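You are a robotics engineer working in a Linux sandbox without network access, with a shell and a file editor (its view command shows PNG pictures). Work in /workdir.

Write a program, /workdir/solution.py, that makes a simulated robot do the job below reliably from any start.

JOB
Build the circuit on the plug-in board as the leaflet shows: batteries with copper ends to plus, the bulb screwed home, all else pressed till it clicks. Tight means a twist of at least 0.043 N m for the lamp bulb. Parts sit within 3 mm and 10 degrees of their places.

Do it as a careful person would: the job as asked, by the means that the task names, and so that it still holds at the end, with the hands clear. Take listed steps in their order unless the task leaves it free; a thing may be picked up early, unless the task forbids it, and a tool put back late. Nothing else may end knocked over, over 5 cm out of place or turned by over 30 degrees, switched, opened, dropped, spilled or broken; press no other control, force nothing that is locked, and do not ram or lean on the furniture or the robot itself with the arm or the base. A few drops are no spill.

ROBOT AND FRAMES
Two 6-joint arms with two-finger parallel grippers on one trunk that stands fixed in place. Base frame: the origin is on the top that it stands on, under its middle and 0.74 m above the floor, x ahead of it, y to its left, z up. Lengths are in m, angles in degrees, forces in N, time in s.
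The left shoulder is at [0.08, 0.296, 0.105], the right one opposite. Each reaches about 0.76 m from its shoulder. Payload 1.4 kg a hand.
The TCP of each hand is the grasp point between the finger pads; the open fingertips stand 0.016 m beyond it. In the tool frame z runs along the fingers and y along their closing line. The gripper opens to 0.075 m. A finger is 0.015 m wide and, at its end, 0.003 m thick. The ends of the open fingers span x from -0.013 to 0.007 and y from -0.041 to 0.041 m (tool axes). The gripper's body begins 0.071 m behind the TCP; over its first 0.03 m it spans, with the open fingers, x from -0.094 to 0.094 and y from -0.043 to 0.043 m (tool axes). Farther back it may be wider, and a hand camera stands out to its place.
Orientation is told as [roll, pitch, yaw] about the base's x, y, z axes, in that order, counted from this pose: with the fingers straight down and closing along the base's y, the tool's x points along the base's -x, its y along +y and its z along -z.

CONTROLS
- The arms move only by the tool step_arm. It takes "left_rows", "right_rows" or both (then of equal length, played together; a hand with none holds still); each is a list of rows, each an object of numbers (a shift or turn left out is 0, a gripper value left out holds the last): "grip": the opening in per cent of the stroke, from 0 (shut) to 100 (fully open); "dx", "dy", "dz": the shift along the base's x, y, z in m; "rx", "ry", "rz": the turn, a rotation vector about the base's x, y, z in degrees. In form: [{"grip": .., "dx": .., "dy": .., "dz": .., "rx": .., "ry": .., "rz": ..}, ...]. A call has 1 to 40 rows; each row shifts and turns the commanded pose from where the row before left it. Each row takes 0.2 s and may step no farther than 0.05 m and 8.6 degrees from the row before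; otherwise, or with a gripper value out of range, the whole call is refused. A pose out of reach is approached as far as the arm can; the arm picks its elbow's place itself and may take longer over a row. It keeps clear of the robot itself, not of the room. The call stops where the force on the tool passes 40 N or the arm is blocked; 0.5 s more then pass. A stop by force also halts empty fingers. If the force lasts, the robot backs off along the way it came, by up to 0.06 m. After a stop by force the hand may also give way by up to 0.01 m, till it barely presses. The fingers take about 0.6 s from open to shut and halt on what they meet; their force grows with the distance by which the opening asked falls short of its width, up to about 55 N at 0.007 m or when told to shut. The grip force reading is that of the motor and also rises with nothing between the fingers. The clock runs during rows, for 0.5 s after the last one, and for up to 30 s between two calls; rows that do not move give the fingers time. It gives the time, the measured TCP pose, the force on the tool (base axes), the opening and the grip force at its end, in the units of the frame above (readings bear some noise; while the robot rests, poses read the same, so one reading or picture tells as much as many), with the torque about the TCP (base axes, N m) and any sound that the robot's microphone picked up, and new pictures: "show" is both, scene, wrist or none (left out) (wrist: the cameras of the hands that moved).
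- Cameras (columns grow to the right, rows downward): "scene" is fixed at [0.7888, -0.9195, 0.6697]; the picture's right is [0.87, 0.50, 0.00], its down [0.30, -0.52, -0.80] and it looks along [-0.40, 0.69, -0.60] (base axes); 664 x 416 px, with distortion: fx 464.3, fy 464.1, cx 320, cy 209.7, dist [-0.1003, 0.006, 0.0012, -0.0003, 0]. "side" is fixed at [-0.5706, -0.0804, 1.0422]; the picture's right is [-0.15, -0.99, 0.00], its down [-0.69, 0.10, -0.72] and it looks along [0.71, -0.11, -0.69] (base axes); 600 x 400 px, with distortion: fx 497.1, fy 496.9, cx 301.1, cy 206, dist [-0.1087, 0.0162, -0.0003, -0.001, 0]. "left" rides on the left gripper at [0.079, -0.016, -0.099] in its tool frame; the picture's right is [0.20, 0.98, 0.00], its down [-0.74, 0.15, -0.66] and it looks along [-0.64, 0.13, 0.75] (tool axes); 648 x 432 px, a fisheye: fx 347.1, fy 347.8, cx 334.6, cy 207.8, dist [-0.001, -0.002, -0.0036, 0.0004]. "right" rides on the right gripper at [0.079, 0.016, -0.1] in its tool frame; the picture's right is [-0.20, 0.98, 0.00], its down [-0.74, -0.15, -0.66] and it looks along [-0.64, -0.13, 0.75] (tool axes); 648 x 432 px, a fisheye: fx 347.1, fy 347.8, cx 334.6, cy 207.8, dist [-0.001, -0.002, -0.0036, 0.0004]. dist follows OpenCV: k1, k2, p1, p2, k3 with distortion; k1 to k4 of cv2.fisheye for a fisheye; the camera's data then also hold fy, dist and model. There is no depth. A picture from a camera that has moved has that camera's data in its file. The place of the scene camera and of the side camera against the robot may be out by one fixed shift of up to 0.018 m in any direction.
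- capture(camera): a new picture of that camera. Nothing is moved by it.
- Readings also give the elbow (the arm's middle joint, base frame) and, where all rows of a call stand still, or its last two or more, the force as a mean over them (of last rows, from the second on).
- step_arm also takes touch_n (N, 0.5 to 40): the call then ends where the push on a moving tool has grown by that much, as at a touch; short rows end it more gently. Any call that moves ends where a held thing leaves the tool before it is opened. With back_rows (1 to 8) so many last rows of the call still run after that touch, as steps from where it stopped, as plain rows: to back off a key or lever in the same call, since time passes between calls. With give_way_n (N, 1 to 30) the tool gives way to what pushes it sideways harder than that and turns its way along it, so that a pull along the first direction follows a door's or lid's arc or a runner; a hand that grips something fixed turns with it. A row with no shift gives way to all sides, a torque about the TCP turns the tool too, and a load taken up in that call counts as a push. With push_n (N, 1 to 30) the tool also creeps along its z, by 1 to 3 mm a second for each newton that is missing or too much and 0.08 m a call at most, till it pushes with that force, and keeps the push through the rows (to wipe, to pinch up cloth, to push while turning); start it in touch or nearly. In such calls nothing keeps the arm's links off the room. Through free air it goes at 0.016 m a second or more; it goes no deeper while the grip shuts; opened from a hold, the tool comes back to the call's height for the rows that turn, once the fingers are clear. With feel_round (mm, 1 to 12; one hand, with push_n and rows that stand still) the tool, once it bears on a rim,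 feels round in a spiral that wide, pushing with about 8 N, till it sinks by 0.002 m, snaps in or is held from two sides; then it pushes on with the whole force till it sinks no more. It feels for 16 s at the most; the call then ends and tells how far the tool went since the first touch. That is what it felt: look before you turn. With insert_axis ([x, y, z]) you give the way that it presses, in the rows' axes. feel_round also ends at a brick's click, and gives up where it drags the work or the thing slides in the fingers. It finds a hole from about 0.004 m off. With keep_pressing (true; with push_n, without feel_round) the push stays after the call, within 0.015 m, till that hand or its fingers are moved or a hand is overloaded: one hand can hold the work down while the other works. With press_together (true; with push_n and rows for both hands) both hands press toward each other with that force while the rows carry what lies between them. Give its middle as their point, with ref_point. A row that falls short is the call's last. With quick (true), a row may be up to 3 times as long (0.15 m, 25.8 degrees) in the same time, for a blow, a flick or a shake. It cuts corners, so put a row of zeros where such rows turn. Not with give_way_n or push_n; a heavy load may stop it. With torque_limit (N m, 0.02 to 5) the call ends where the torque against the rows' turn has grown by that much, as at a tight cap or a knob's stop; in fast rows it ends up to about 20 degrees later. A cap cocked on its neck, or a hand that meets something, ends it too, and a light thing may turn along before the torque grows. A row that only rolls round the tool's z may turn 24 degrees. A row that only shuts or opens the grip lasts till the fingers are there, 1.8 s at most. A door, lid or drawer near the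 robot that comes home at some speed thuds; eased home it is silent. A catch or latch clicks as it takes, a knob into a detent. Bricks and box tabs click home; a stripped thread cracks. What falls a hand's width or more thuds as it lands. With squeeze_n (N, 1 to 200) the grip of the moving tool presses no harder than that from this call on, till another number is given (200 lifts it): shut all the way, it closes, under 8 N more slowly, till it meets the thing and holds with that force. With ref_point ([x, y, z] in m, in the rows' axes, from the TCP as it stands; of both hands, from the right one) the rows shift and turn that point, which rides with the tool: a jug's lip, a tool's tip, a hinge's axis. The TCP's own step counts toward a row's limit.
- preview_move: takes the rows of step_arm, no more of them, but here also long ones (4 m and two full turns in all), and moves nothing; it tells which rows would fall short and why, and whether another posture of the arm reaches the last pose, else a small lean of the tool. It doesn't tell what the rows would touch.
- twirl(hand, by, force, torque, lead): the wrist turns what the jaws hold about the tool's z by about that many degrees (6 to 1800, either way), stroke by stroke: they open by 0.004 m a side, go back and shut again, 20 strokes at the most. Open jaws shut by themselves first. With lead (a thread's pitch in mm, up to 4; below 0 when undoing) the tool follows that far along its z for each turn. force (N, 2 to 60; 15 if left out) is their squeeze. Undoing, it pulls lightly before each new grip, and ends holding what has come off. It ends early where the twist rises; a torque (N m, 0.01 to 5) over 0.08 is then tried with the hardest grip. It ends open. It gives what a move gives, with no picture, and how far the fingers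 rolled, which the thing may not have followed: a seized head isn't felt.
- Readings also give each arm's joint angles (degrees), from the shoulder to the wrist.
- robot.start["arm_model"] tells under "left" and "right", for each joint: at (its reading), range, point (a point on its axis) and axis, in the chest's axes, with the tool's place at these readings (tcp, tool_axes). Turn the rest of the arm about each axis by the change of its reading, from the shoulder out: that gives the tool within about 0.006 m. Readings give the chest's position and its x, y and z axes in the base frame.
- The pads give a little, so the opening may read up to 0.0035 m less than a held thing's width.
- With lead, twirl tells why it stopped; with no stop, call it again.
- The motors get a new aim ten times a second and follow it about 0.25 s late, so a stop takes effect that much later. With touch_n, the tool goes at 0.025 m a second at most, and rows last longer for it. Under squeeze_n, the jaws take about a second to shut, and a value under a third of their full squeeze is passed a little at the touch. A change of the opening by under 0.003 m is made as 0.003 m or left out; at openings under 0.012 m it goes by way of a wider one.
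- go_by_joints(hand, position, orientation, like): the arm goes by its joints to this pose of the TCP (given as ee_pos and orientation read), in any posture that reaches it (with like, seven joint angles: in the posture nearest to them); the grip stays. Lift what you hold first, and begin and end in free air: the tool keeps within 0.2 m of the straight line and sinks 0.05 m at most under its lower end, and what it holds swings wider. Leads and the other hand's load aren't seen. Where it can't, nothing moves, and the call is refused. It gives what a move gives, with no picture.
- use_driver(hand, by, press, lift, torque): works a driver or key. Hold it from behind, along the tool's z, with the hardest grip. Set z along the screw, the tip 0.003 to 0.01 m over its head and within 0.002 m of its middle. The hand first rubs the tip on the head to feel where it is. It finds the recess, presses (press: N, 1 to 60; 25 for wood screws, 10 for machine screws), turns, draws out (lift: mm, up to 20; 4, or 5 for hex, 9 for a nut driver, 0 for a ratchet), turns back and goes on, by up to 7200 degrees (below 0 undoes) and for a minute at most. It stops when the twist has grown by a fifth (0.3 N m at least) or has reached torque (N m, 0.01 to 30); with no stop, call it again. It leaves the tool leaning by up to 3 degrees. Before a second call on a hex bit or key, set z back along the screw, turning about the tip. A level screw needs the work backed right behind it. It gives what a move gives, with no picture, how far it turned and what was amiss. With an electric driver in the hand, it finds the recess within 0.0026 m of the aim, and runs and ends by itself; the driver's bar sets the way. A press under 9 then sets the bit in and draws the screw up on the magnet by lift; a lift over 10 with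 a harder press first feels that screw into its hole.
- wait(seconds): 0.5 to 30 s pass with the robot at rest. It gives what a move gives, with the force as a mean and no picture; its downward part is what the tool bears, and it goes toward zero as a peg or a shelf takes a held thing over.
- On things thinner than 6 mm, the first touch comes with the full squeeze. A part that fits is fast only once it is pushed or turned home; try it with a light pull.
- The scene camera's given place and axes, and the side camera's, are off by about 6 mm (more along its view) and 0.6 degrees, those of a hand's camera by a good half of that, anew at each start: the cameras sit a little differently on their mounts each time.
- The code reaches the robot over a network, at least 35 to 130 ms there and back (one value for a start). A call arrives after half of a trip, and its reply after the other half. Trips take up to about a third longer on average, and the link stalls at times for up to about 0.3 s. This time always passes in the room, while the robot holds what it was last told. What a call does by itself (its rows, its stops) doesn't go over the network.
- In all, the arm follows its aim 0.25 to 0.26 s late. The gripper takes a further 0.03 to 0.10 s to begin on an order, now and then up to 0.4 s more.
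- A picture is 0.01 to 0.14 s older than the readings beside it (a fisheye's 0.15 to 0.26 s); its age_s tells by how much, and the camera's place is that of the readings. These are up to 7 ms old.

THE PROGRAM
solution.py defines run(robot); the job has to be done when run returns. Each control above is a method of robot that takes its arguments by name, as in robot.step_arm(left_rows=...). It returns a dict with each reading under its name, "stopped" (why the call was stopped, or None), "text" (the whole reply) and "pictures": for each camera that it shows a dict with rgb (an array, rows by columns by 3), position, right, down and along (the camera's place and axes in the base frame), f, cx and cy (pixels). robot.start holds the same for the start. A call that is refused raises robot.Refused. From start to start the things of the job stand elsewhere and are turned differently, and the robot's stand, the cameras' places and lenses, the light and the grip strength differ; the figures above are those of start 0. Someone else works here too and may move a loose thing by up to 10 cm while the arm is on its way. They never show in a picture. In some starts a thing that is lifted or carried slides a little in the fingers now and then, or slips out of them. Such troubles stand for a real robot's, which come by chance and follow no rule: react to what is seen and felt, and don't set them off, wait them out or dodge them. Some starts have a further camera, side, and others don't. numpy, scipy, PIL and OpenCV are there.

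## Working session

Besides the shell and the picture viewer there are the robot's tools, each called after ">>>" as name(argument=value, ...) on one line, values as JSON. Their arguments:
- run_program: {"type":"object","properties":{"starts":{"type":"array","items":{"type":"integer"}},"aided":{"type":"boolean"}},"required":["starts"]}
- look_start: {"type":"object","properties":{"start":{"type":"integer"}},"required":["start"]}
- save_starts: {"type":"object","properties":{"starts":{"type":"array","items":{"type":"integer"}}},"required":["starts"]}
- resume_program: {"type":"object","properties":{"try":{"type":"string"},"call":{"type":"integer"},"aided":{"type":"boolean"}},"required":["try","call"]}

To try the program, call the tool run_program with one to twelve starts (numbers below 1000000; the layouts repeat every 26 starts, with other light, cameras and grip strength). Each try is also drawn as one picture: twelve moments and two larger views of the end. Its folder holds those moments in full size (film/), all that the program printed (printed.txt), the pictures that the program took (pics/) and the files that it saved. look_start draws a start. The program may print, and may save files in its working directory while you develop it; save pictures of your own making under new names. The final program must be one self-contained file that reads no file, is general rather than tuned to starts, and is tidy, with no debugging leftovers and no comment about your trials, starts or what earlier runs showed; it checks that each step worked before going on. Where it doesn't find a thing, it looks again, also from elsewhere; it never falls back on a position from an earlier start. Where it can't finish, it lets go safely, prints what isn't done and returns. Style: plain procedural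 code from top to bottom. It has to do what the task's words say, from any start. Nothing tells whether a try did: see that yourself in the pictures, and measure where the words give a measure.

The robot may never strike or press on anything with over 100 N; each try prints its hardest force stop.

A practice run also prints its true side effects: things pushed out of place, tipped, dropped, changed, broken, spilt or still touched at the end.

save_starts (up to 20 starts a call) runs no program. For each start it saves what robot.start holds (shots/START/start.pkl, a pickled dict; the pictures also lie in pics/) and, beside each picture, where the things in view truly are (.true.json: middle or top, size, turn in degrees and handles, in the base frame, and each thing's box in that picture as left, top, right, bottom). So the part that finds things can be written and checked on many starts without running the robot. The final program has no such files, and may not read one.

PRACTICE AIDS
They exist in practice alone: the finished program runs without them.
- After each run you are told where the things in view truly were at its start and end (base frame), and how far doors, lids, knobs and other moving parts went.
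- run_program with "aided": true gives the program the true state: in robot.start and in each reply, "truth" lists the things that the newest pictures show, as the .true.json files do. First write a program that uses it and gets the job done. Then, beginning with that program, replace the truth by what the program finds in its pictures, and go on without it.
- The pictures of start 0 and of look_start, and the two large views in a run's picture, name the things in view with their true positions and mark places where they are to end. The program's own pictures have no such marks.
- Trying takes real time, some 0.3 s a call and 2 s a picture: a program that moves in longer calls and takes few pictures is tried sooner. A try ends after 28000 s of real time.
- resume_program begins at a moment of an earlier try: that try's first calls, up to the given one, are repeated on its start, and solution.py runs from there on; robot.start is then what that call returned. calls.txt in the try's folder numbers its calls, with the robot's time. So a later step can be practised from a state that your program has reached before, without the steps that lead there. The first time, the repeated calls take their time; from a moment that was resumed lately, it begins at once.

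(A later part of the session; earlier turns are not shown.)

```bash
cd /workdir/dev; ls; wc -l p[0-9]*_*.py; cat build.sh
```

```text
__pycache__
ba.py
build.sh
build2.sh
cal6.py
cam.py
drop.py
drop.txt
dv.py
e1.py
e10.py
e11.py
e12.py
e2.py
e20.py
e3.py
e4.py
e5.py
e6.py
e7.py
e8.py
e9.py
ebase.py
ed.py
em.py
kin.py
nn.sh
p1_geometry.py
p2_shapes.py
p3_vision.py
p4_finding.py
p5_moving.py
p6_looking.py
p7_gripping.py
p8_handling.py
p9a_strays.py
p9b_room.py
p9c_job.py
resume.py
resume.txt
t1.py
t10.py
t11.py
t12.py
t13.py
t14.py
t15.py
t16.py
t17.py
t18.py
t19.py
t2.py
t20.py
t21.py
t22.py
t23.py
t24.py
t25.py
t26.py
t27.py
t28.py
t29.py
t3.py
t30.py
t31.py
t32.py
t33.py
t34.py
t35.py
t36.py
t37.py
t38.py
t39.py
t4.py
t40.py
t41.py
t42.py
t43.py
t44.py
t45.py
t46.py
t47.py
t48.py
t49.py
t5.py
t50.py
t51.py
t52.py
t53.py
t54.py
t55.py
t56.py
t57.py
t58.py
t59.py
t6.py
t60.py
t61.py
t62.py
t63.py
t64.py
t65.py
t66.py
t67.py
t68.py
t69.py
t7.py
t70.py
t71.py
t72.py
t73.py
t74.py
t75.py
t76.py
t77.py
t78.py
t79.py
t8.py
t80.py
t81.py
t82.py
t83.py
t84.py
t85.py
t86.py
t87.py
t88.py
t89.py
t9.py
t90.py
tail.py
v.py
wraps.py
x_base.py
x_two.py
  136 p1_geometry.py
  121 p2_shapes.py
  209 p3_vision.py
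  120 p4_finding.py
  293 p5_moving.py
  316 p6_looking.py
  114 p7_gripping.py
  247 p8_handling.py
  157 p9a_strays.py
   73 p9b_room.py
  129 p9c_job.py
 1915 total
#!/bin/bash
# build.sh final | dev | <experiment file>
cd /workdir/dev
case $1 in
 final) cat p[0-9]*_*.py > ../solution.py;;
 dev) cat p[0-9]*_*.py tail.py > ../solution.py;;
 *) cat p[0-9]*_*.py $1 tail.py > ../solution.py;;
esac
python -m py_compile ../solution.py && wc -l ../solution.py
```

```bash
cd /workdir/dev; cat p1_*.py p2_*.py
```

```text
"""Builds the plug-in circuit of the leaflet.

Every thing is modelled by convex solids.  Its pose is found by fitting the outlines of these solids to the
pictures.  The arm is calibrated on the board, and each grip and each insertion is aimed with the hand's camera.
Poses are 4 x 4 matrices in the base frame; lengths are in m and angles in degrees unless a comment says otherwise.
"""
from contextlib import suppress
from itertools import chain, islice, product
from types import SimpleNamespace

import cv2
import numpy as np
from scipy.ndimage import distance_transform_edt
from scipy.optimize import least_squares
from scipy.spatial import ConvexHull
from scipy.spatial.transform import Rotation


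class Trouble(Exception):
    """A step that can't be finished."""


# ---------------------------------------------------------------- poses

def shift(x=0.0, y=0.0, z=0.0):
    pose = np.eye(4)
    pose[:3, 3] = x, y, z
    return pose


def turn(axis, degrees):
    c, s = np.cos(np.radians(degrees)), np.sin(np.radians(degrees))
    i, j = {"x": (1, 2), "y": (2, 0), "z": (0, 1)}[axis]
    pose = np.eye(4)
    pose[i, i], pose[i, j], pose[j, i], pose[j, j] = c, -s, s, c
    return pose


def inverse(pose):
    out = np.eye(4)
    out[:3, :3] = pose[:3, :3].T
    out[:3, 3] = -pose[:3, :3].T @ pose[:3, 3]
    return out


def carry(pose, points):
    return np.asarray(points, float) @ pose[:3, :3].T + pose[:3, 3]


def from_vector(vector):
    """The pose of a shift (m) and a rotation vector (rad)."""
    pose = shift(*vector[:3])
    pose[:3, :3] = cv2.Rodrigues(np.array(vector[3:6], float))[0]
    return pose


def to_vector(pose):
    return np.r_[pose[:3, 3], Rotation.from_matrix(pose[:3, :3]).as_rotvec()]


def difference(start, end):
    """Shift and rotation vector from one pose to another, in the base's axes."""
    return np.r_[end[:3, 3] - start[:3, 3], Rotation.from_matrix(end[:3, :3] @ start[:3, :3].T).as_rotvec()]


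def nudged(pose, step):
    """The pose after a step as given by difference()."""
    out = from_vector(np.r_[0, 0, 0, step[3:]]) @ pose
    out[:3, 3] = pose[:3, 3] + step[:3]
    return out


def apart(a, b):
    """Distance and angle between two poses."""
    step = difference(a, b)
    return np.linalg.norm(step[:3]), np.degrees(np.linalg.norm(step[3:]))


def heading(pose):
    return np.degrees(np.arctan2(pose[1, 0], pose[0, 0]))


def spread(x, y, z, about_x, about_y, about_z):
    """Standard deviations of a pose, from mm and degrees."""
    return np.r_[np.array([x, y, z]) / 1000, np.radians([about_x, about_y, about_z])]


# ---------------------------------------------------------------- the arm

SIDE = {"left": 1.0, "right": -1.0}
JOINT_LOW = np.array([-148.0, -88, 2, -88, 2, -118])
JOINT_HIGH = np.array([173.0, 118, 175, 88, 178, 118])
UPPER_ARM, FOREARM, WRIST, WRIST_TO_TCP = 0.264, (0.245, 0.06), 0.074, (0.044, 0.0, 0.1663)
FINGERS_DOWN = turn("y", 180)
STROKE = 0.075


def arm_foot(hand):
    return np.array([0.06, 0.3 * SIDE[hand], 0.105])


def arm_frames(hand, q):
    """Frames of the shoulder, the elbow, the forearm's end, the wrist and the TCP."""
    s = -SIDE[hand]
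    shoulder = shift(*arm_foot(hand)) @ turn("z", s * q[0]) @ shift(0.02) @ turn("y", q[1])
    elbow = shoulder @ shift(z=UPPER_ARM) @ turn("y", q[2] - 90)
    forearm = elbow @ shift(FOREARM[0], 0, FOREARM[1]) @ turn("y", q[3])
    wrist = forearm @ shift(WRIST) @ turn("z", s * (90 - q[4]))
    return shoulder, elbow, forearm, wrist, wrist @ turn("x", s * q[5]) @ turn("y", 90) @ shift(*WRIST_TO_TCP)


def tool_pose(hand, q):
    return arm_frames(hand, q)[-1]


def joint_angles(hand, pose):
    """The joint angles that give this pose with the elbow up; None if it lies too far."""
    s = -SIDE[hand]
    wrist = carry(pose, -np.array(WRIST_TO_TCP)) - arm_foot(hand)
    bearing = np.degrees(np.arctan2(wrist[1], wrist[0]))
    local = turn("z", -bearing) @ pose
    pitch = np.degrees(np.arctan2(-local[2, 2], local[0, 2]))
    swing = np.degrees(np.arcsin(np.clip(local[1, 2], -1, 1)))
    rest = turn("z", -swing) @ turn("y", -pitch) @ local
    roll = np.degrees(np.arctan2(rest[2, 1], rest[1, 1]))
    out = np.hypot(wrist[0], wrist[1]) - 0.02 - WRIST * np.cos(np.radians(pitch))
    up = wrist[2] + WRIST * np.sin(np.radians(pitch))
    forearm = np.hypot(*FOREARM)
    cosine = (out * out + up * up - UPPER_ARM ** 2 - forearm ** 2) / (2 * UPPER_ARM * forearm)
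    if abs(cosine) > 1:
        return None
    bend = np.arccos(cosine)
    lift = np.degrees(np.arctan2(out, up) - np.arctan2(forearm * np.sin(bend), UPPER_ARM + forearm * cosine))
    elbow = np.degrees(bend + np.arctan2(FOREARM[1], FOREARM[0]))
    return np.array([s * bearing, lift, elbow, pitch - lift - elbow + 90, 90 - s * swing, s * roll])


# ---------------------------------------------------------------- the shapes of things (sizes in mm)

COLOURS = {"table": (130, 104, 86), "wood": (158, 126, 86), "white": (236, 237, 240), "black": (48, 48, 48),
           "brass": (195, 165, 105), "gold": (150, 115, 25), "steel": (145, 145, 148), "glass": (205, 200, 190),
           "red": (150, 46, 44), "yellow": (172, 146, 29), "green": (45, 95, 38), "blue": (35, 63, 122),
           "teal": (46, 124, 130), "copper": (197, 122, 55), "orange": (208, 114, 42), "hand": (52, 50, 50),
           "paper": (205, 205, 203)}


def solid(points, colour, printed=False, gloss=0.0):
    """A convex solid round these points.

    A printed one is seen but is in nobody's way.  Faces seen at a cosine under gloss mirror what lies behind them.
    """
    points = np.array(points, float) / 1000
    hull = ConvexHull(points)
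    ends, sides = [], []
    for face, neighbours in enumerate(hull.neighbors):
        for corner, other in enumerate(neighbours):
            if other > face and hull.equations[face, :3] @ hull.equations[other, :3] < 0.9999:
                ends.append(points[np.delete(hull.simplices[face], corner)])
                sides.append(hull.equations[[face, other], :3])
    middle = (points.min(0) + points.max(0)) / 2
    planes = hull.equations[np.unique(hull.equations.round(6) + 0.0, axis=0, return_index=True)[1]]
    return SimpleNamespace(planes=planes, ends=np.array(ends), sides=np.array(sides), colour=colour, printed=printed,
                           gloss=gloss, corners=points[hull.vertices], middle=middle, width=np.median(np.ptp(points, axis=0)),
                           radius=np.linalg.norm(points - middle, axis=1).max())


def box(length, width, low, high, colour, x=0, y=0, printed=False):
    return solid([(x + a * length / 2, y + b * width / 2, z) for a in (-1, 1) for b in (-1, 1) for z in (low, high)],
                 colour, printed)


def lathe(profile, colour, x=0, y=0, lying=False, printed=False):
    """A round solid from (diameter, height) pairs, about z or, lying, about x."""
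    angles = np.radians(np.arange(0, 360, 18))
    points = np.array([(x + d / 2 * np.cos(a), y + d / 2 * np.sin(a), z) for d, z in profile for a in angles])
    return solid(points[:, [2, 0, 1]] if lying else points, colour, printed)


def rod(diameter, low, high, colour, **where):
    return lathe([(diameter, low), (diameter, high)], colour, **where)


BOARD_TOP, HOLDER_TOP, TRAY_TOP, BODY = 22, 26, 12, 19.5
SOCKETS = [(68, 69), (48, 23), (-48, 23), (48, -23), (-48, -23), (48, -69), (-48, -69)]
CLIPS = [(-74, 69), (-12, 69)]


def board_shape():
    top = BOARD_TOP
    shape = [box(240, 190, top - 15, top, "white"), box(236, 186, 0, top - 15, "black")]
    wires = [(2, 140, x, 0) for x in (-108, 108)] + [(30, 2, 35, 69), (22, 2, 97, 69)]
    wires += [(length, 2, x, y) for y in (23, -23, -69) for length, x in ((42, -87), (60, 0), (42, 87))]
    shape += [box(length, width, top, top + 0.02, "black", x, y, True) for length, width, x, y in wires]
    for x, y in SOCKETS:
        for end in (-15, 15):
            shape.append(rod(9.6, top, top + 0.04, "brass", x=x + end, y=y, printed=True))
            shape.append(rod(3.4, top, top + 0.06, "black", x=x + end, y=y, printed=True))
    for x, y in CLIPS:
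        shape += [box(a, b, top, top + 0.02, "red", x + 20, y - 18, True) for a, b in ((10, 1.6), (1.6, 10))]
        shape.append(box(10, 1.6, top, top + 0.02, "black", x - 20, y - 18, True))
        for end in (-1, 1):
            shape.append(box(5, 21, top, top + 4.4, "black", x + 18 * end, y))
            shape += [box(5, 3, top, top + 11, "black", x + 18 * end, y + side) for side in (-9, 9)]
            shape.append(box(2, 10, top, top + 17.5, "steel", x + 26.5 * end, y))
    return shape


def block_shape(colour, *on_top):
    corners = np.array([(a, b, c) for a in (-1, 1) for b in (-1, 1) for c in (-1, 1)])
    bevelled = [corners * ((25, 11, BODY / 2) - 1.8 * (1 - face)) + (0, 0, BODY / 2) for face in np.eye(3)]
    return [solid(np.vstack(bevelled), colour, gloss=0.2), *on_top, *(rod(4, -12, 0, "brass", x=x) for x in (-15, 15))]


def propeller_shape():
    rim = [(4, 2.2), (14.3, 6.2), (20.8, 8.6), (26.4, 6.5), (28.2, 3.2)]
    blade = [(x, side * y, z + 0.3 * side * y) for x, y in rim for side in (-1, 1) for z in (4.5, 5.5)]
    return [rod(14.6, 0, 21.8, "orange")] + [solid(carry(turn("z", a), blade), "orange") for a in (0, 120, 240)]


def bulb_shape():
    glass = [(9.3, 12), (18, 20), (20.4, 25.3), (19.8, 29), (17.2, 32), (12.4, 34.6), (4, 36)]
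    return [lathe(glass, "glass"), lathe([(4, 0.5), (9.7, 3), (9.7, 12)], "steel")]


SHAPES = {
    "board": board_shape(),
    "leaflet": [solid([(x, y, z) for x in (-210, 210) for y, z in ((-96, 0), (90, 265), (-92, 0), (94, 263))], "paper")],
    "large holder": [box(144, 144, 0, HOLDER_TOP, "wood")],
    "small holder": [box(144, 144, 0, HOLDER_TOP, "wood")],
    "battery holder": [box(70, 90, 0, TRAY_TOP, "wood")] + [box(5, 22, TRAY_TOP, 21, "wood", x, y)
                                                            for x in (-16, 16) for y in (-22, 22)],
    "bulb holder": [box(70, 110, 0, TRAY_TOP, "wood"), rod(22, TRAY_TOP, 21, "wood", y=-36)],
    "switch": block_shape("red", rod(16.4, BODY, 22.5, "steel"), rod(11.2, BODY, 28.4, "black")),
    "lamp": block_shape("yellow", rod(16.6, BODY, 30.5, "gold")),
    "motor": block_shape("blue", rod(19.6, BODY, 43, "steel"), rod(3.2, 43, 56, "steel")),
    "buzzer": block_shape("green", rod(19.6, BODY, 28.2, "black"), rod(3.8, 28.2, 28.5, "steel", printed=True)),
    "link": block_shape("black", box(35.6, 4.2, BODY, BODY + 0.4, "gold", printed=True)),
    "battery": [rod(13.8, -24.3, 11, "teal", lying=True), rod(13.8, 11, 24.3, "copper", lying=True)],
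    "bulb": bulb_shape(),
    "propeller": propeller_shape(),
}

SEATS = {"large holder": [("lamp", -40, -40, 26), ("switch", 40, -40, 26), ("link", -40, 40, 26), ("link", 40, 40, 26)],
         "small holder": [("motor", -35, 0, 26), ("link", 35, -45, 26), ("buzzer", 35, 45, 26)],
         "battery holder": [("battery", -1, -21, 23), ("battery", -1, 23, 23)],
         "bulb holder": [("bulb", 0, -36, 12), ("propeller", 0, 18, 12)], "board": [], "leaflet": []}

FINGER = [[(x, y, z) for z, near, far, thick in levels for x in (near, far) for y in (0, thick)]
          for levels in ([(15.5, 6, -4, 2), (-10, 7, -21, 7)], [(-10, 7, -21, 7), (-51, 7, -47, 25), (-68, 7, -47, 25)])]
FINGERS = {side: [solid(np.array(part) * (1, side, 1), "hand") for part in FINGER] for side in (-1, 1)}
PALM = [box(66, 130, -110, -62, "hand", x=-25)]


def hand_shapes(tool, gap):
    """The gripper as a list of (pose, shape)."""
    return [(tool @ shift(y=side * gap / 2), FINGERS[side]) for side in (-1, 1)] + [(tool, PALM)]
```

```bash
cd /workdir/dev; cat p3_*.py p4_*.py
```

```text
# ---------------------------------------------------------------- seeing

NAMES = list(COLOURS)
SHINY = ("steel", "brass", "gold")
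HELD_TOLERANCE = 2.2
SHADING = 0.4  # weight of brightness against hue
FAINT = 0.11  # colours whose tones differ by less are much alike


def tone(rgb):
    """Colour in coordinates whose differences don't depend on the light's strength or cast."""
    mix = np.array([[SHADING / 3] * 3, [0.5, -0.5, 0], [0.25, 0.25, -0.5]], np.float32)
    return np.log(np.asarray(rgb, np.float32) + 15) @ mix.T


TONES = tone([COLOURS[name] for name in NAMES])


def given_pose(picture):
    u, _, v = np.linalg.svd(np.c_[picture["right"], picture["down"], picture["along"]])
    pose = shift(*picture["position"])
    pose[:3, :3] = u @ v
    return pose


def white_balance(rgb):
    """The gains that take the colour cast out of a picture whose brightest things are white."""
    pixels = cv2.blur(rgb, (5, 5)).reshape(-1, 3)
    pixels = pixels[pixels.max(1) < 248]
    gains = COLOURS["white"] / np.median(pixels[pixels.min(1) >= np.quantile(pixels.min(1), 0.97)], axis=0)
    return gains / gains.min()


def make_view(picture, pose, hand=(), gains=None, holding=False):
    gains = white_balance(picture["rgb"]) if gains is None else gains
    rgb = np.float32(np.minimum(picture["rgb"] * gains, 255) / gains.mean())
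    return SimpleNamespace(rgb=rgb, tone=tone(cv2.GaussianBlur(rgb, (0, 0), 0.7)), pose=pose, hand=list(hand), gains=gains,
                           focal=np.array([picture["f"], picture["fy"]]), size=np.array(rgb.shape[1::-1]),
                           centre=np.array([picture["cx"], picture["cy"]]), dist=np.array(picture["dist"], float),
                           fisheye=picture["model"] == "fisheye", holding=holding)


def project(view, points):
    """Pixels of points of the base frame; far outside the picture for points that the lens can't see."""
    x, y, z = np.moveaxis(carry(inverse(view.pose), points), -1, 0)
    k, r = view.dist, np.hypot(x, y) + 1e-9
    angle = np.arctan2(r, z)
    if view.fisheye:
        a = angle ** 2
        scale = angle * (1 + a * (k[0] + a * (k[1] + a * (k[2] + a * k[3])))) / r
        u, v = x * scale, y * scale
    else:
        x, y = x / np.maximum(z, 1e-3), y / np.maximum(z, 1e-3)
        a = x * x + y * y
        scale = 1 + a * (k[0] + a * (k[1] + a * k[4]))
        u = x * scale + 2 * k[2] * x * y + k[3] * (a + 2 * x * x)
        v = y * scale + 2 * k[3] * x * y + k[2] * (a + 2 * y * y)
    return np.where((angle < (1.35 if view.fisheye else 0.95))[..., None],
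                    np.stack([u, v], -1) * view.focal + view.centre, -1e4)


def sight_lines(view, pixels):
    lens = np.array([[view.focal[0], 0, view.centre[0]], [0, view.focal[1], view.centre[1]], [0, 0, 1]])
    undistort = cv2.fisheye.undistortPoints if view.fisheye else cv2.undistortPoints
    flat = undistort(np.array(pixels, float).reshape(-1, 1, 2), lens, view.dist)[:, 0]
    lines = np.c_[flat, np.ones(len(flat))]
    return lines / np.linalg.norm(lines, axis=1)[:, None] @ view.pose[:3, :3].T


def on_level(view, pixel, height):
    line = sight_lines(view, pixel)[0]
    return view.pose[:3, 3] + line * (height - view.pose[2, 3]) / min(line[2], -1e-3)


def in_picture(view, pixels, border=0):
    return ((pixels >= border) & (pixels <= view.size - 1 - border)).all(-1)


def sample(image, pixels):
    grid = np.ascontiguousarray(pixels.reshape(len(pixels), -1, 2), np.float32)
    values = cv2.remap(image, grid, None, cv2.INTER_LINEAR, borderMode=cv2.BORDER_REPLICATE)
    return values.reshape(pixels.shape[:-1] + image.shape[2:])


def cast(origin, lines, scene):
    """Distance and colour of the first solid that each line meets; the table where it meets none."""
    distance, colour = np.full(len(lines), 9.0), np.zeros(len(lines), int)
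    for pose, shape in scene:
        start, way = carry(inverse(pose), origin), lines @ pose[:3, :3]
        for part in shape:
            to_middle = part.middle - start
            near = np.flatnonzero(to_middle @ to_middle - (way @ to_middle) ** 2 < part.radius ** 2)
            if len(near):
                slope = way[near] @ part.planes[:, :3].T + 1e-12
                cut = -(part.planes[:, :3] @ start + part.planes[:, 3]) / slope
                enter, leave = np.where(slope < 0, cut, -9).max(1), np.where(slope > 0, cut, 9).min(1)
                hit = (enter < leave) & (enter > 0) & (enter < distance[near])
                distance[near[hit]], colour[near[hit]] = enter[hit], NAMES.index(part.colour)
    return distance, colour


def outline(view, group, others=(), spacing=3.0):
    """Points on the visible borders between the colours of a group of (pose, shape), among other such things."""
    eye = view.pose[:3, 3]
    points, ways, outward, colours, mirrored = [], [], [], [], []
    for pose, shape in group:
        local_eye = carry(inverse(pose), eye)
        for part in shape:
            distance = np.linalg.norm(local_eye - part.middle)
            if part.printed and part.width * view.focal[0] < 1.8 * distance:
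                continue
            facing = np.einsum("esk,ek->es", part.sides, local_eye - part.ends[:, 0]) / distance
            rim = (facing[:, 0] > part.gloss) != (facing[:, 1] > part.gloss)
            first, along = part.ends[rim, 0], part.ends[rim, 1] - part.ends[rim, 0]
            length = np.linalg.norm(along, axis=1)
            steps = length * view.focal[0] / np.linalg.norm(local_eye - first - along / 2, axis=1) / spacing
            total = np.r_[0, np.cumsum(steps)]
            marks = np.arange(0.5, total[-1])
            edge = np.searchsorted(total, marks) - 1
            local = first[edge] + along[edge] * ((marks - total[edge]) / steps[edge])[:, None]
            points.append(carry(pose, local))
            ways.append(along[edge] / length[edge, None] @ pose[:3, :3].T)
            outward.append((local - part.corners.mean(0)) @ pose[:3, :3].T)
            colours.append(np.full(len(edge), NAMES.index(part.colour)))
            mirrored.append(facing[rim].min(1)[edge] > 0)
    points, ways, outward, colours, mirrored = (np.concatenate(a) for a in (points, ways, outward, colours, mirrored))
    pixels = project(view, points)
    normals = (project(view, points + 1e-4 * ways) - pixels)[:, ::-1] * (1, -1)
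    normals /= np.linalg.norm(normals, axis=1)[:, None] + 1e-12
    normals *= np.sign(((project(view, points + 0.01 * outward) - pixels) * normals).sum(1))[:, None]
    keep = in_picture(view, pixels, 3)
    points, pixels, normals, colours, mirrored = (a[keep] for a in (points, pixels, normals, colours, mirrored))
    behind, keep = colours, np.zeros(len(points), bool)
    if len(points):
        probes = pixels[:, None] + normals[:, None] * np.array([-0.4, 1.0, -4, 4, 9])[:, None]
        depth, seen = cast(eye, sight_lines(view, probes), [*group, *others, *view.hand])
        depth, seen = depth.reshape(-1, 5) - np.linalg.norm(points - eye, axis=1)[:, None], seen.reshape(-1, 5)
        behind = np.where(mirrored, seen[:, 4], seen[:, 1])
        keep = (seen[:, 0] == colours) & (depth[:, :2].min(1) > -0.006) & (seen[:, :4] != NAMES.index("hand")).all(1)
        keep &= np.linalg.norm(TONES[colours] - TONES[behind], axis=1) > (0.01 if view.fisheye else FAINT)
    step = TONES[colours] - TONES[behind]
    vague = (np.linalg.norm(step, axis=1) <= FAINT) | (colours == NAMES.index("glass")) & view.holding
    return SimpleNamespace(points=points[keep], pixels=pixels[keep], normals=normals[keep], step=step[keep],
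                           vague=vague[keep])


def agreement(border, inner, outer):
    """How well pairs of tones across each border point show the expected step, from 0 to about 1.

    Between colours that are much alike, and on glass between the fingers, shading decides, so any step will do.
    """
    size = np.linalg.norm(border.step, axis=1)[:, None]
    found = inner - outer
    whole = np.linalg.norm(found, axis=2)
    along = np.einsum("nkc,nc->nk", found, border.step / size)
    across = np.sqrt(np.maximum(whole ** 2 - along ** 2, 0))
    return np.where(border.vague[:, None], whole / 0.18, np.maximum(along - 0.5 * across, 0) / size)


def find_edges(view, border, reach):
    """Offset along each normal to the best edge within reach, and that edge's strength."""
    offsets = np.arange(-reach - 1.5, reach + 1.6, 0.5)
    line = border.pixels[:, None] + border.normals[:, None] * offsets[:, None]
    aside = border.normals[:, None, ::-1] * (1, -1)
    tones = sum(sample(view.tone, line + k * aside) for k in (-1, 0, 1)) / 3
    strength = agreement(border, tones[:, :-6], tones[:, 6:])
    best = (strength * np.exp(-0.3 * (offsets[3:-3] / reach) ** 2)).argmax(1)
    rows, offset = np.arange(len(best)), offsets[best + 3]
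    window = np.arange(-2, 2.1, 0.5)
    for _ in range(2):
        line = border.pixels[:, None] + border.normals[:, None] * (offset[:, None] + window)[..., None]
        rgb = sum(sample(view.rgb, line + k * aside) for k in (-1, 0, 1))
        way = rgb[:, :3].sum(1) - rgb[:, -3:].sum(1)
        slope = np.maximum(np.einsum("nkc,nc->nk", rgb[:, :-1] - rgb[:, 1:], way), 0) ** 2 + 1e-9
        offset = offset + slope @ (window[1:] - 0.25) / slope.sum(1)
    return offset, strength[rows, best]


def fit(view, pose, members, doubt, others=(), reaches=(8, 5, 3, 2), expected=None):
    """Fits a rigid group of (offset, shape) to the picture, from a pose with this doubt in its own axes.

    Gives the pose, the share of the outline that was found, the number of outline points and the information matrix.
    """
    expected = pose if expected is None else expected
    result = SimpleNamespace(pose=pose, share=0.0, count=0, information=np.zeros((6, 6)))
    for reach in reaches:
        border = outline(view, [(pose @ offset, shape) for offset, shape in members], others)
        if len(border.points) < 8:
            return result
        offset, strength = find_edges(view, border, reach)
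        goal = (border.pixels * border.normals).sum(1) + offset
        local = carry(inverse(pose), border.points)
        trust = np.clip((strength - 0.15) / 0.3, 0, 1)

        def misses(trial):
            return (project(view, carry(trial, local)) * border.normals).sum(1) - goal

        slopes = np.stack([misses(pose @ from_vector(1e-5 * axis)) - misses(pose) for axis in np.eye(6)], 1) / 1e-5
        for width in np.geomspace(reach, max(0.5, reach / 5), 5):
            miss = misses(pose)
            weight = trust / (1 + (miss / width) ** 2) ** 2 / max(1.0, reach / 3) ** 2
            information = slopes.T @ (slopes * weight[:, None])
            pull = slopes.T @ (weight * miss) + to_vector(inverse(expected) @ pose) / doubt ** 2
            pose = pose @ from_vector(-np.linalg.solve(information + np.diag(doubt ** -2.0), pull))
        found = (trust > 0.3) & (abs(misses(pose)) < (HELD_TOLERANCE if view.holding else 1.2))
        result = SimpleNamespace(pose=pose, share=found.mean(), count=len(found), information=information)
    return result



# ---------------------------------------------------------------- finding things anywhere on the table

CELL = 0.005
TABLE = np.stack(np.meshgrid(np.arange(-0.2, 0.95, CELL), np.arange(-0.95, 0.95, CELL), indexing="ij"), -1)
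ON_TABLE = spread(10, 10, 0.3, 0.2, 0.2, 6)


def likeness(tones, colour):
    """How much each tone looks like this colour, from 0 to 1; the hue has to suit better than the saturation."""
    light, *chroma = TONES[NAMES.index(colour)]
    saturation = np.hypot(*chroma)
    a, b = chroma / saturation if saturation > 0.01 else (0, 1)
    tolerance = 0.07 if colour == "black" else 0.035
    misses = [(tones[..., 0] - light) / (0.08 if colour == "white" else 0.16),
              (tones[..., 1] * a + tones[..., 2] * b - saturation) / (tolerance + 0.3 * saturation),
              (tones[..., 1] * b - tones[..., 2] * a) / (tolerance + (0.35 if colour == "green" else 0.1) * saturation)]
    return np.exp(-0.5 * sum(miss ** 2 for miss in misses)).astype(np.float32)


def scattered(points, count):
    chosen, distance = [], np.linalg.norm(points - points.mean(0), axis=1)
    for _ in range(count):
        chosen.append(points[distance.argmax()])
        distance = np.minimum(distance, np.linalg.norm(points - chosen[-1], axis=1))
    return chosen


def probes(members):
    """Points of the top of a group, and of the table round it, by colour."""
    corners = np.vstack([carry(offset, part.corners) for offset, shape in members for part in shape])
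    axes = [np.arange(low - 0.016, high + 0.017, 0.002) for low, high in zip(corners.min(0), corners.max(0))]
    ground = np.stack(np.meshgrid(axes[0], axes[1], [0], indexing="ij"), -1)[:, :, 0]
    distance, seen = cast(np.array([0, 0, 5]), np.reshape(ground - (0, 0, 5), (-1, 3)) / 5, members)
    bare = (seen == 0).reshape(ground.shape[:2])
    heights = (5 - distance).reshape(bare.shape)[tuple(distance_transform_edt(bare, return_indices=True)[1])]
    points = (ground + np.where(bare & (heights < 0.04), 0, heights)[..., None] * (0, 0, 1)).reshape(-1, 3)
    by_colour = {}
    for index in np.unique(seen):
        inside = cv2.erode(np.uint8(seen == index).reshape(ground.shape[:2]), np.ones((4, 4), np.uint8)).ravel() > 0
        if inside.sum() > 3 and NAMES[index] not in SHINY:
            by_colour[NAMES[index]] = scattered(points[inside], 30)
    return by_colour


def candidates(view, members, count, near=None, within=0.15):
    """The poses on the table at which the picture's colours suit a group best."""
    margin, layers, terms = 64, {}, []
    coarse = np.stack(np.meshgrid(*(np.arange(1.5, side, 4) for side in view.size)), -1)
    hidden = cast(view.pose[:3, 3], sight_lines(view, coarse), view.hand)[1].reshape(coarse.shape[:2])
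    hidden = cv2.resize(np.uint8(hidden), tuple(view.size), interpolation=cv2.INTER_NEAREST) > 0
    for colour, points in probes(members).items():
        likely = 1 - likeness(view.tone, members[0][1][0].colour) if colour == "table" else likeness(view.tone, colour)
        likely[hidden] = 0.35
        for x, y, z in points:
            level = round(z / 0.008) * 0.008
            if (colour, level) not in layers:
                pixels = project(view, np.dstack([TABLE, np.full(TABLE.shape[:2], level)]))
                layer = np.where(in_picture(view, pixels), sample(likely, pixels), 0.35).astype(np.float32)
                layers[colour, level] = np.pad(layer, margin)
            terms.append((layers[colour, level], (x, y, 0)))
    rows, columns = TABLE.shape[:2]
    yaws = np.arange(0, 360, 10)
    score = np.zeros((len(yaws), rows, columns), np.float32)
    for k, yaw in enumerate(yaws):
        cells = np.round(carry(turn("z", yaw), [point for _, point in terms]) / CELL).astype(int) + margin
        for (layer, _), (i, j, _) in zip(terms, cells):
            score[k] += layer[i:i + rows, j:j + columns]
    if near is not None:
        score *= np.linalg.norm(TABLE - near[:2], axis=2) < within
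    poses = []
    for _ in range(count):
        k, i, j = np.unravel_index(score.argmax(), score.shape)
        poses.append(shift(*TABLE[i, j]) @ turn("z", yaws[k]))
        score[np.arange(k - 2, k + 3) % len(yaws), max(i - 4, 0):i + 5, max(j - 4, 0):j + 5] = 0
    return poses


def aligned(view, pose, members, others=(), span=30):
    """The pose, moved across the line of sight to where the outline suits the picture best."""
    border = outline(view, [(pose @ offset, shape) for offset, shape in members], others, spacing=4)
    if len(border.points) < 8:
        return pose
    steps = np.linspace(-span, span, 2 * min(span, 20) + 1)
    moves = np.stack(np.meshgrid(steps, steps), -1).reshape(-1, 2)
    pixels, across = border.pixels[:, None] + moves, 2.5 * border.normals[:, None]
    score = np.minimum(agreement(border, sample(view.tone, pixels - across), sample(view.tone, pixels + across)), 0.7)
    middle, eye = border.points.mean(0), view.pose[:3, 3]
    line = sight_lines(view, project(view, middle) + moves[score.mean(0).argmax()])[0]
    return shift(*(eye + line * np.linalg.norm(middle - eye) - middle)) @ pose


def covered(view, group, others):
    """For pixels where a group is to be seen: their tones, its colours there, and the colours of what it hides."""
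    corners = project(view, np.vstack([carry(pose, part.corners) for pose, shape in group for part in shape]))
    low, high = np.clip([corners.min(0), corners.max(0)], 0, view.size - 1)
    pixels = np.stack(np.meshgrid(*np.linspace(low, high, 50).T), -1).reshape(-1, 2)
    lines = sight_lines(view, pixels)
    distance, own = cast(view.pose[:3, 3], lines, group)
    depth, hidden = cast(view.pose[:3, 3], lines, [*others, *view.hand])
    shown = (distance < depth) & (high > low).all()
    return sample(view.tone, pixels)[shown], own[shown], hidden[shown]


def colour_match(view, pose, members, others=()):
    """The mean share, over a group's main colours, of pixels that show the colour expected there."""
    tones, own, _ = covered(view, [(pose @ offset, shape) for offset, shape in members], others)
    shares = [(likeness(tones[own == index], NAMES[index]) > 0.1).mean() for index in np.unique(own)
              if NAMES[index] not in SHINY and (own == index).sum() > 60]
    return np.mean(shares) if shares else 0.0


def see_through(view, group, others):
    """The share of a group's pixels that show the wood or the board behind it rather than the group."""
    tones, own, hidden = covered(view, group, others)
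    fits = np.array([likeness(tones, name) for name in NAMES])
    telling = np.isin(np.array(NAMES)[hidden], ("wood", "white")) & (np.linalg.norm(TONES[own] - TONES[hidden], axis=1) > FAINT)
    bare = fits[hidden, np.arange(len(own))] > np.maximum(fits[own, np.arange(len(own))], 0.05)
    return bare[telling].mean() if telling.sum() > 150 else 0.0
```

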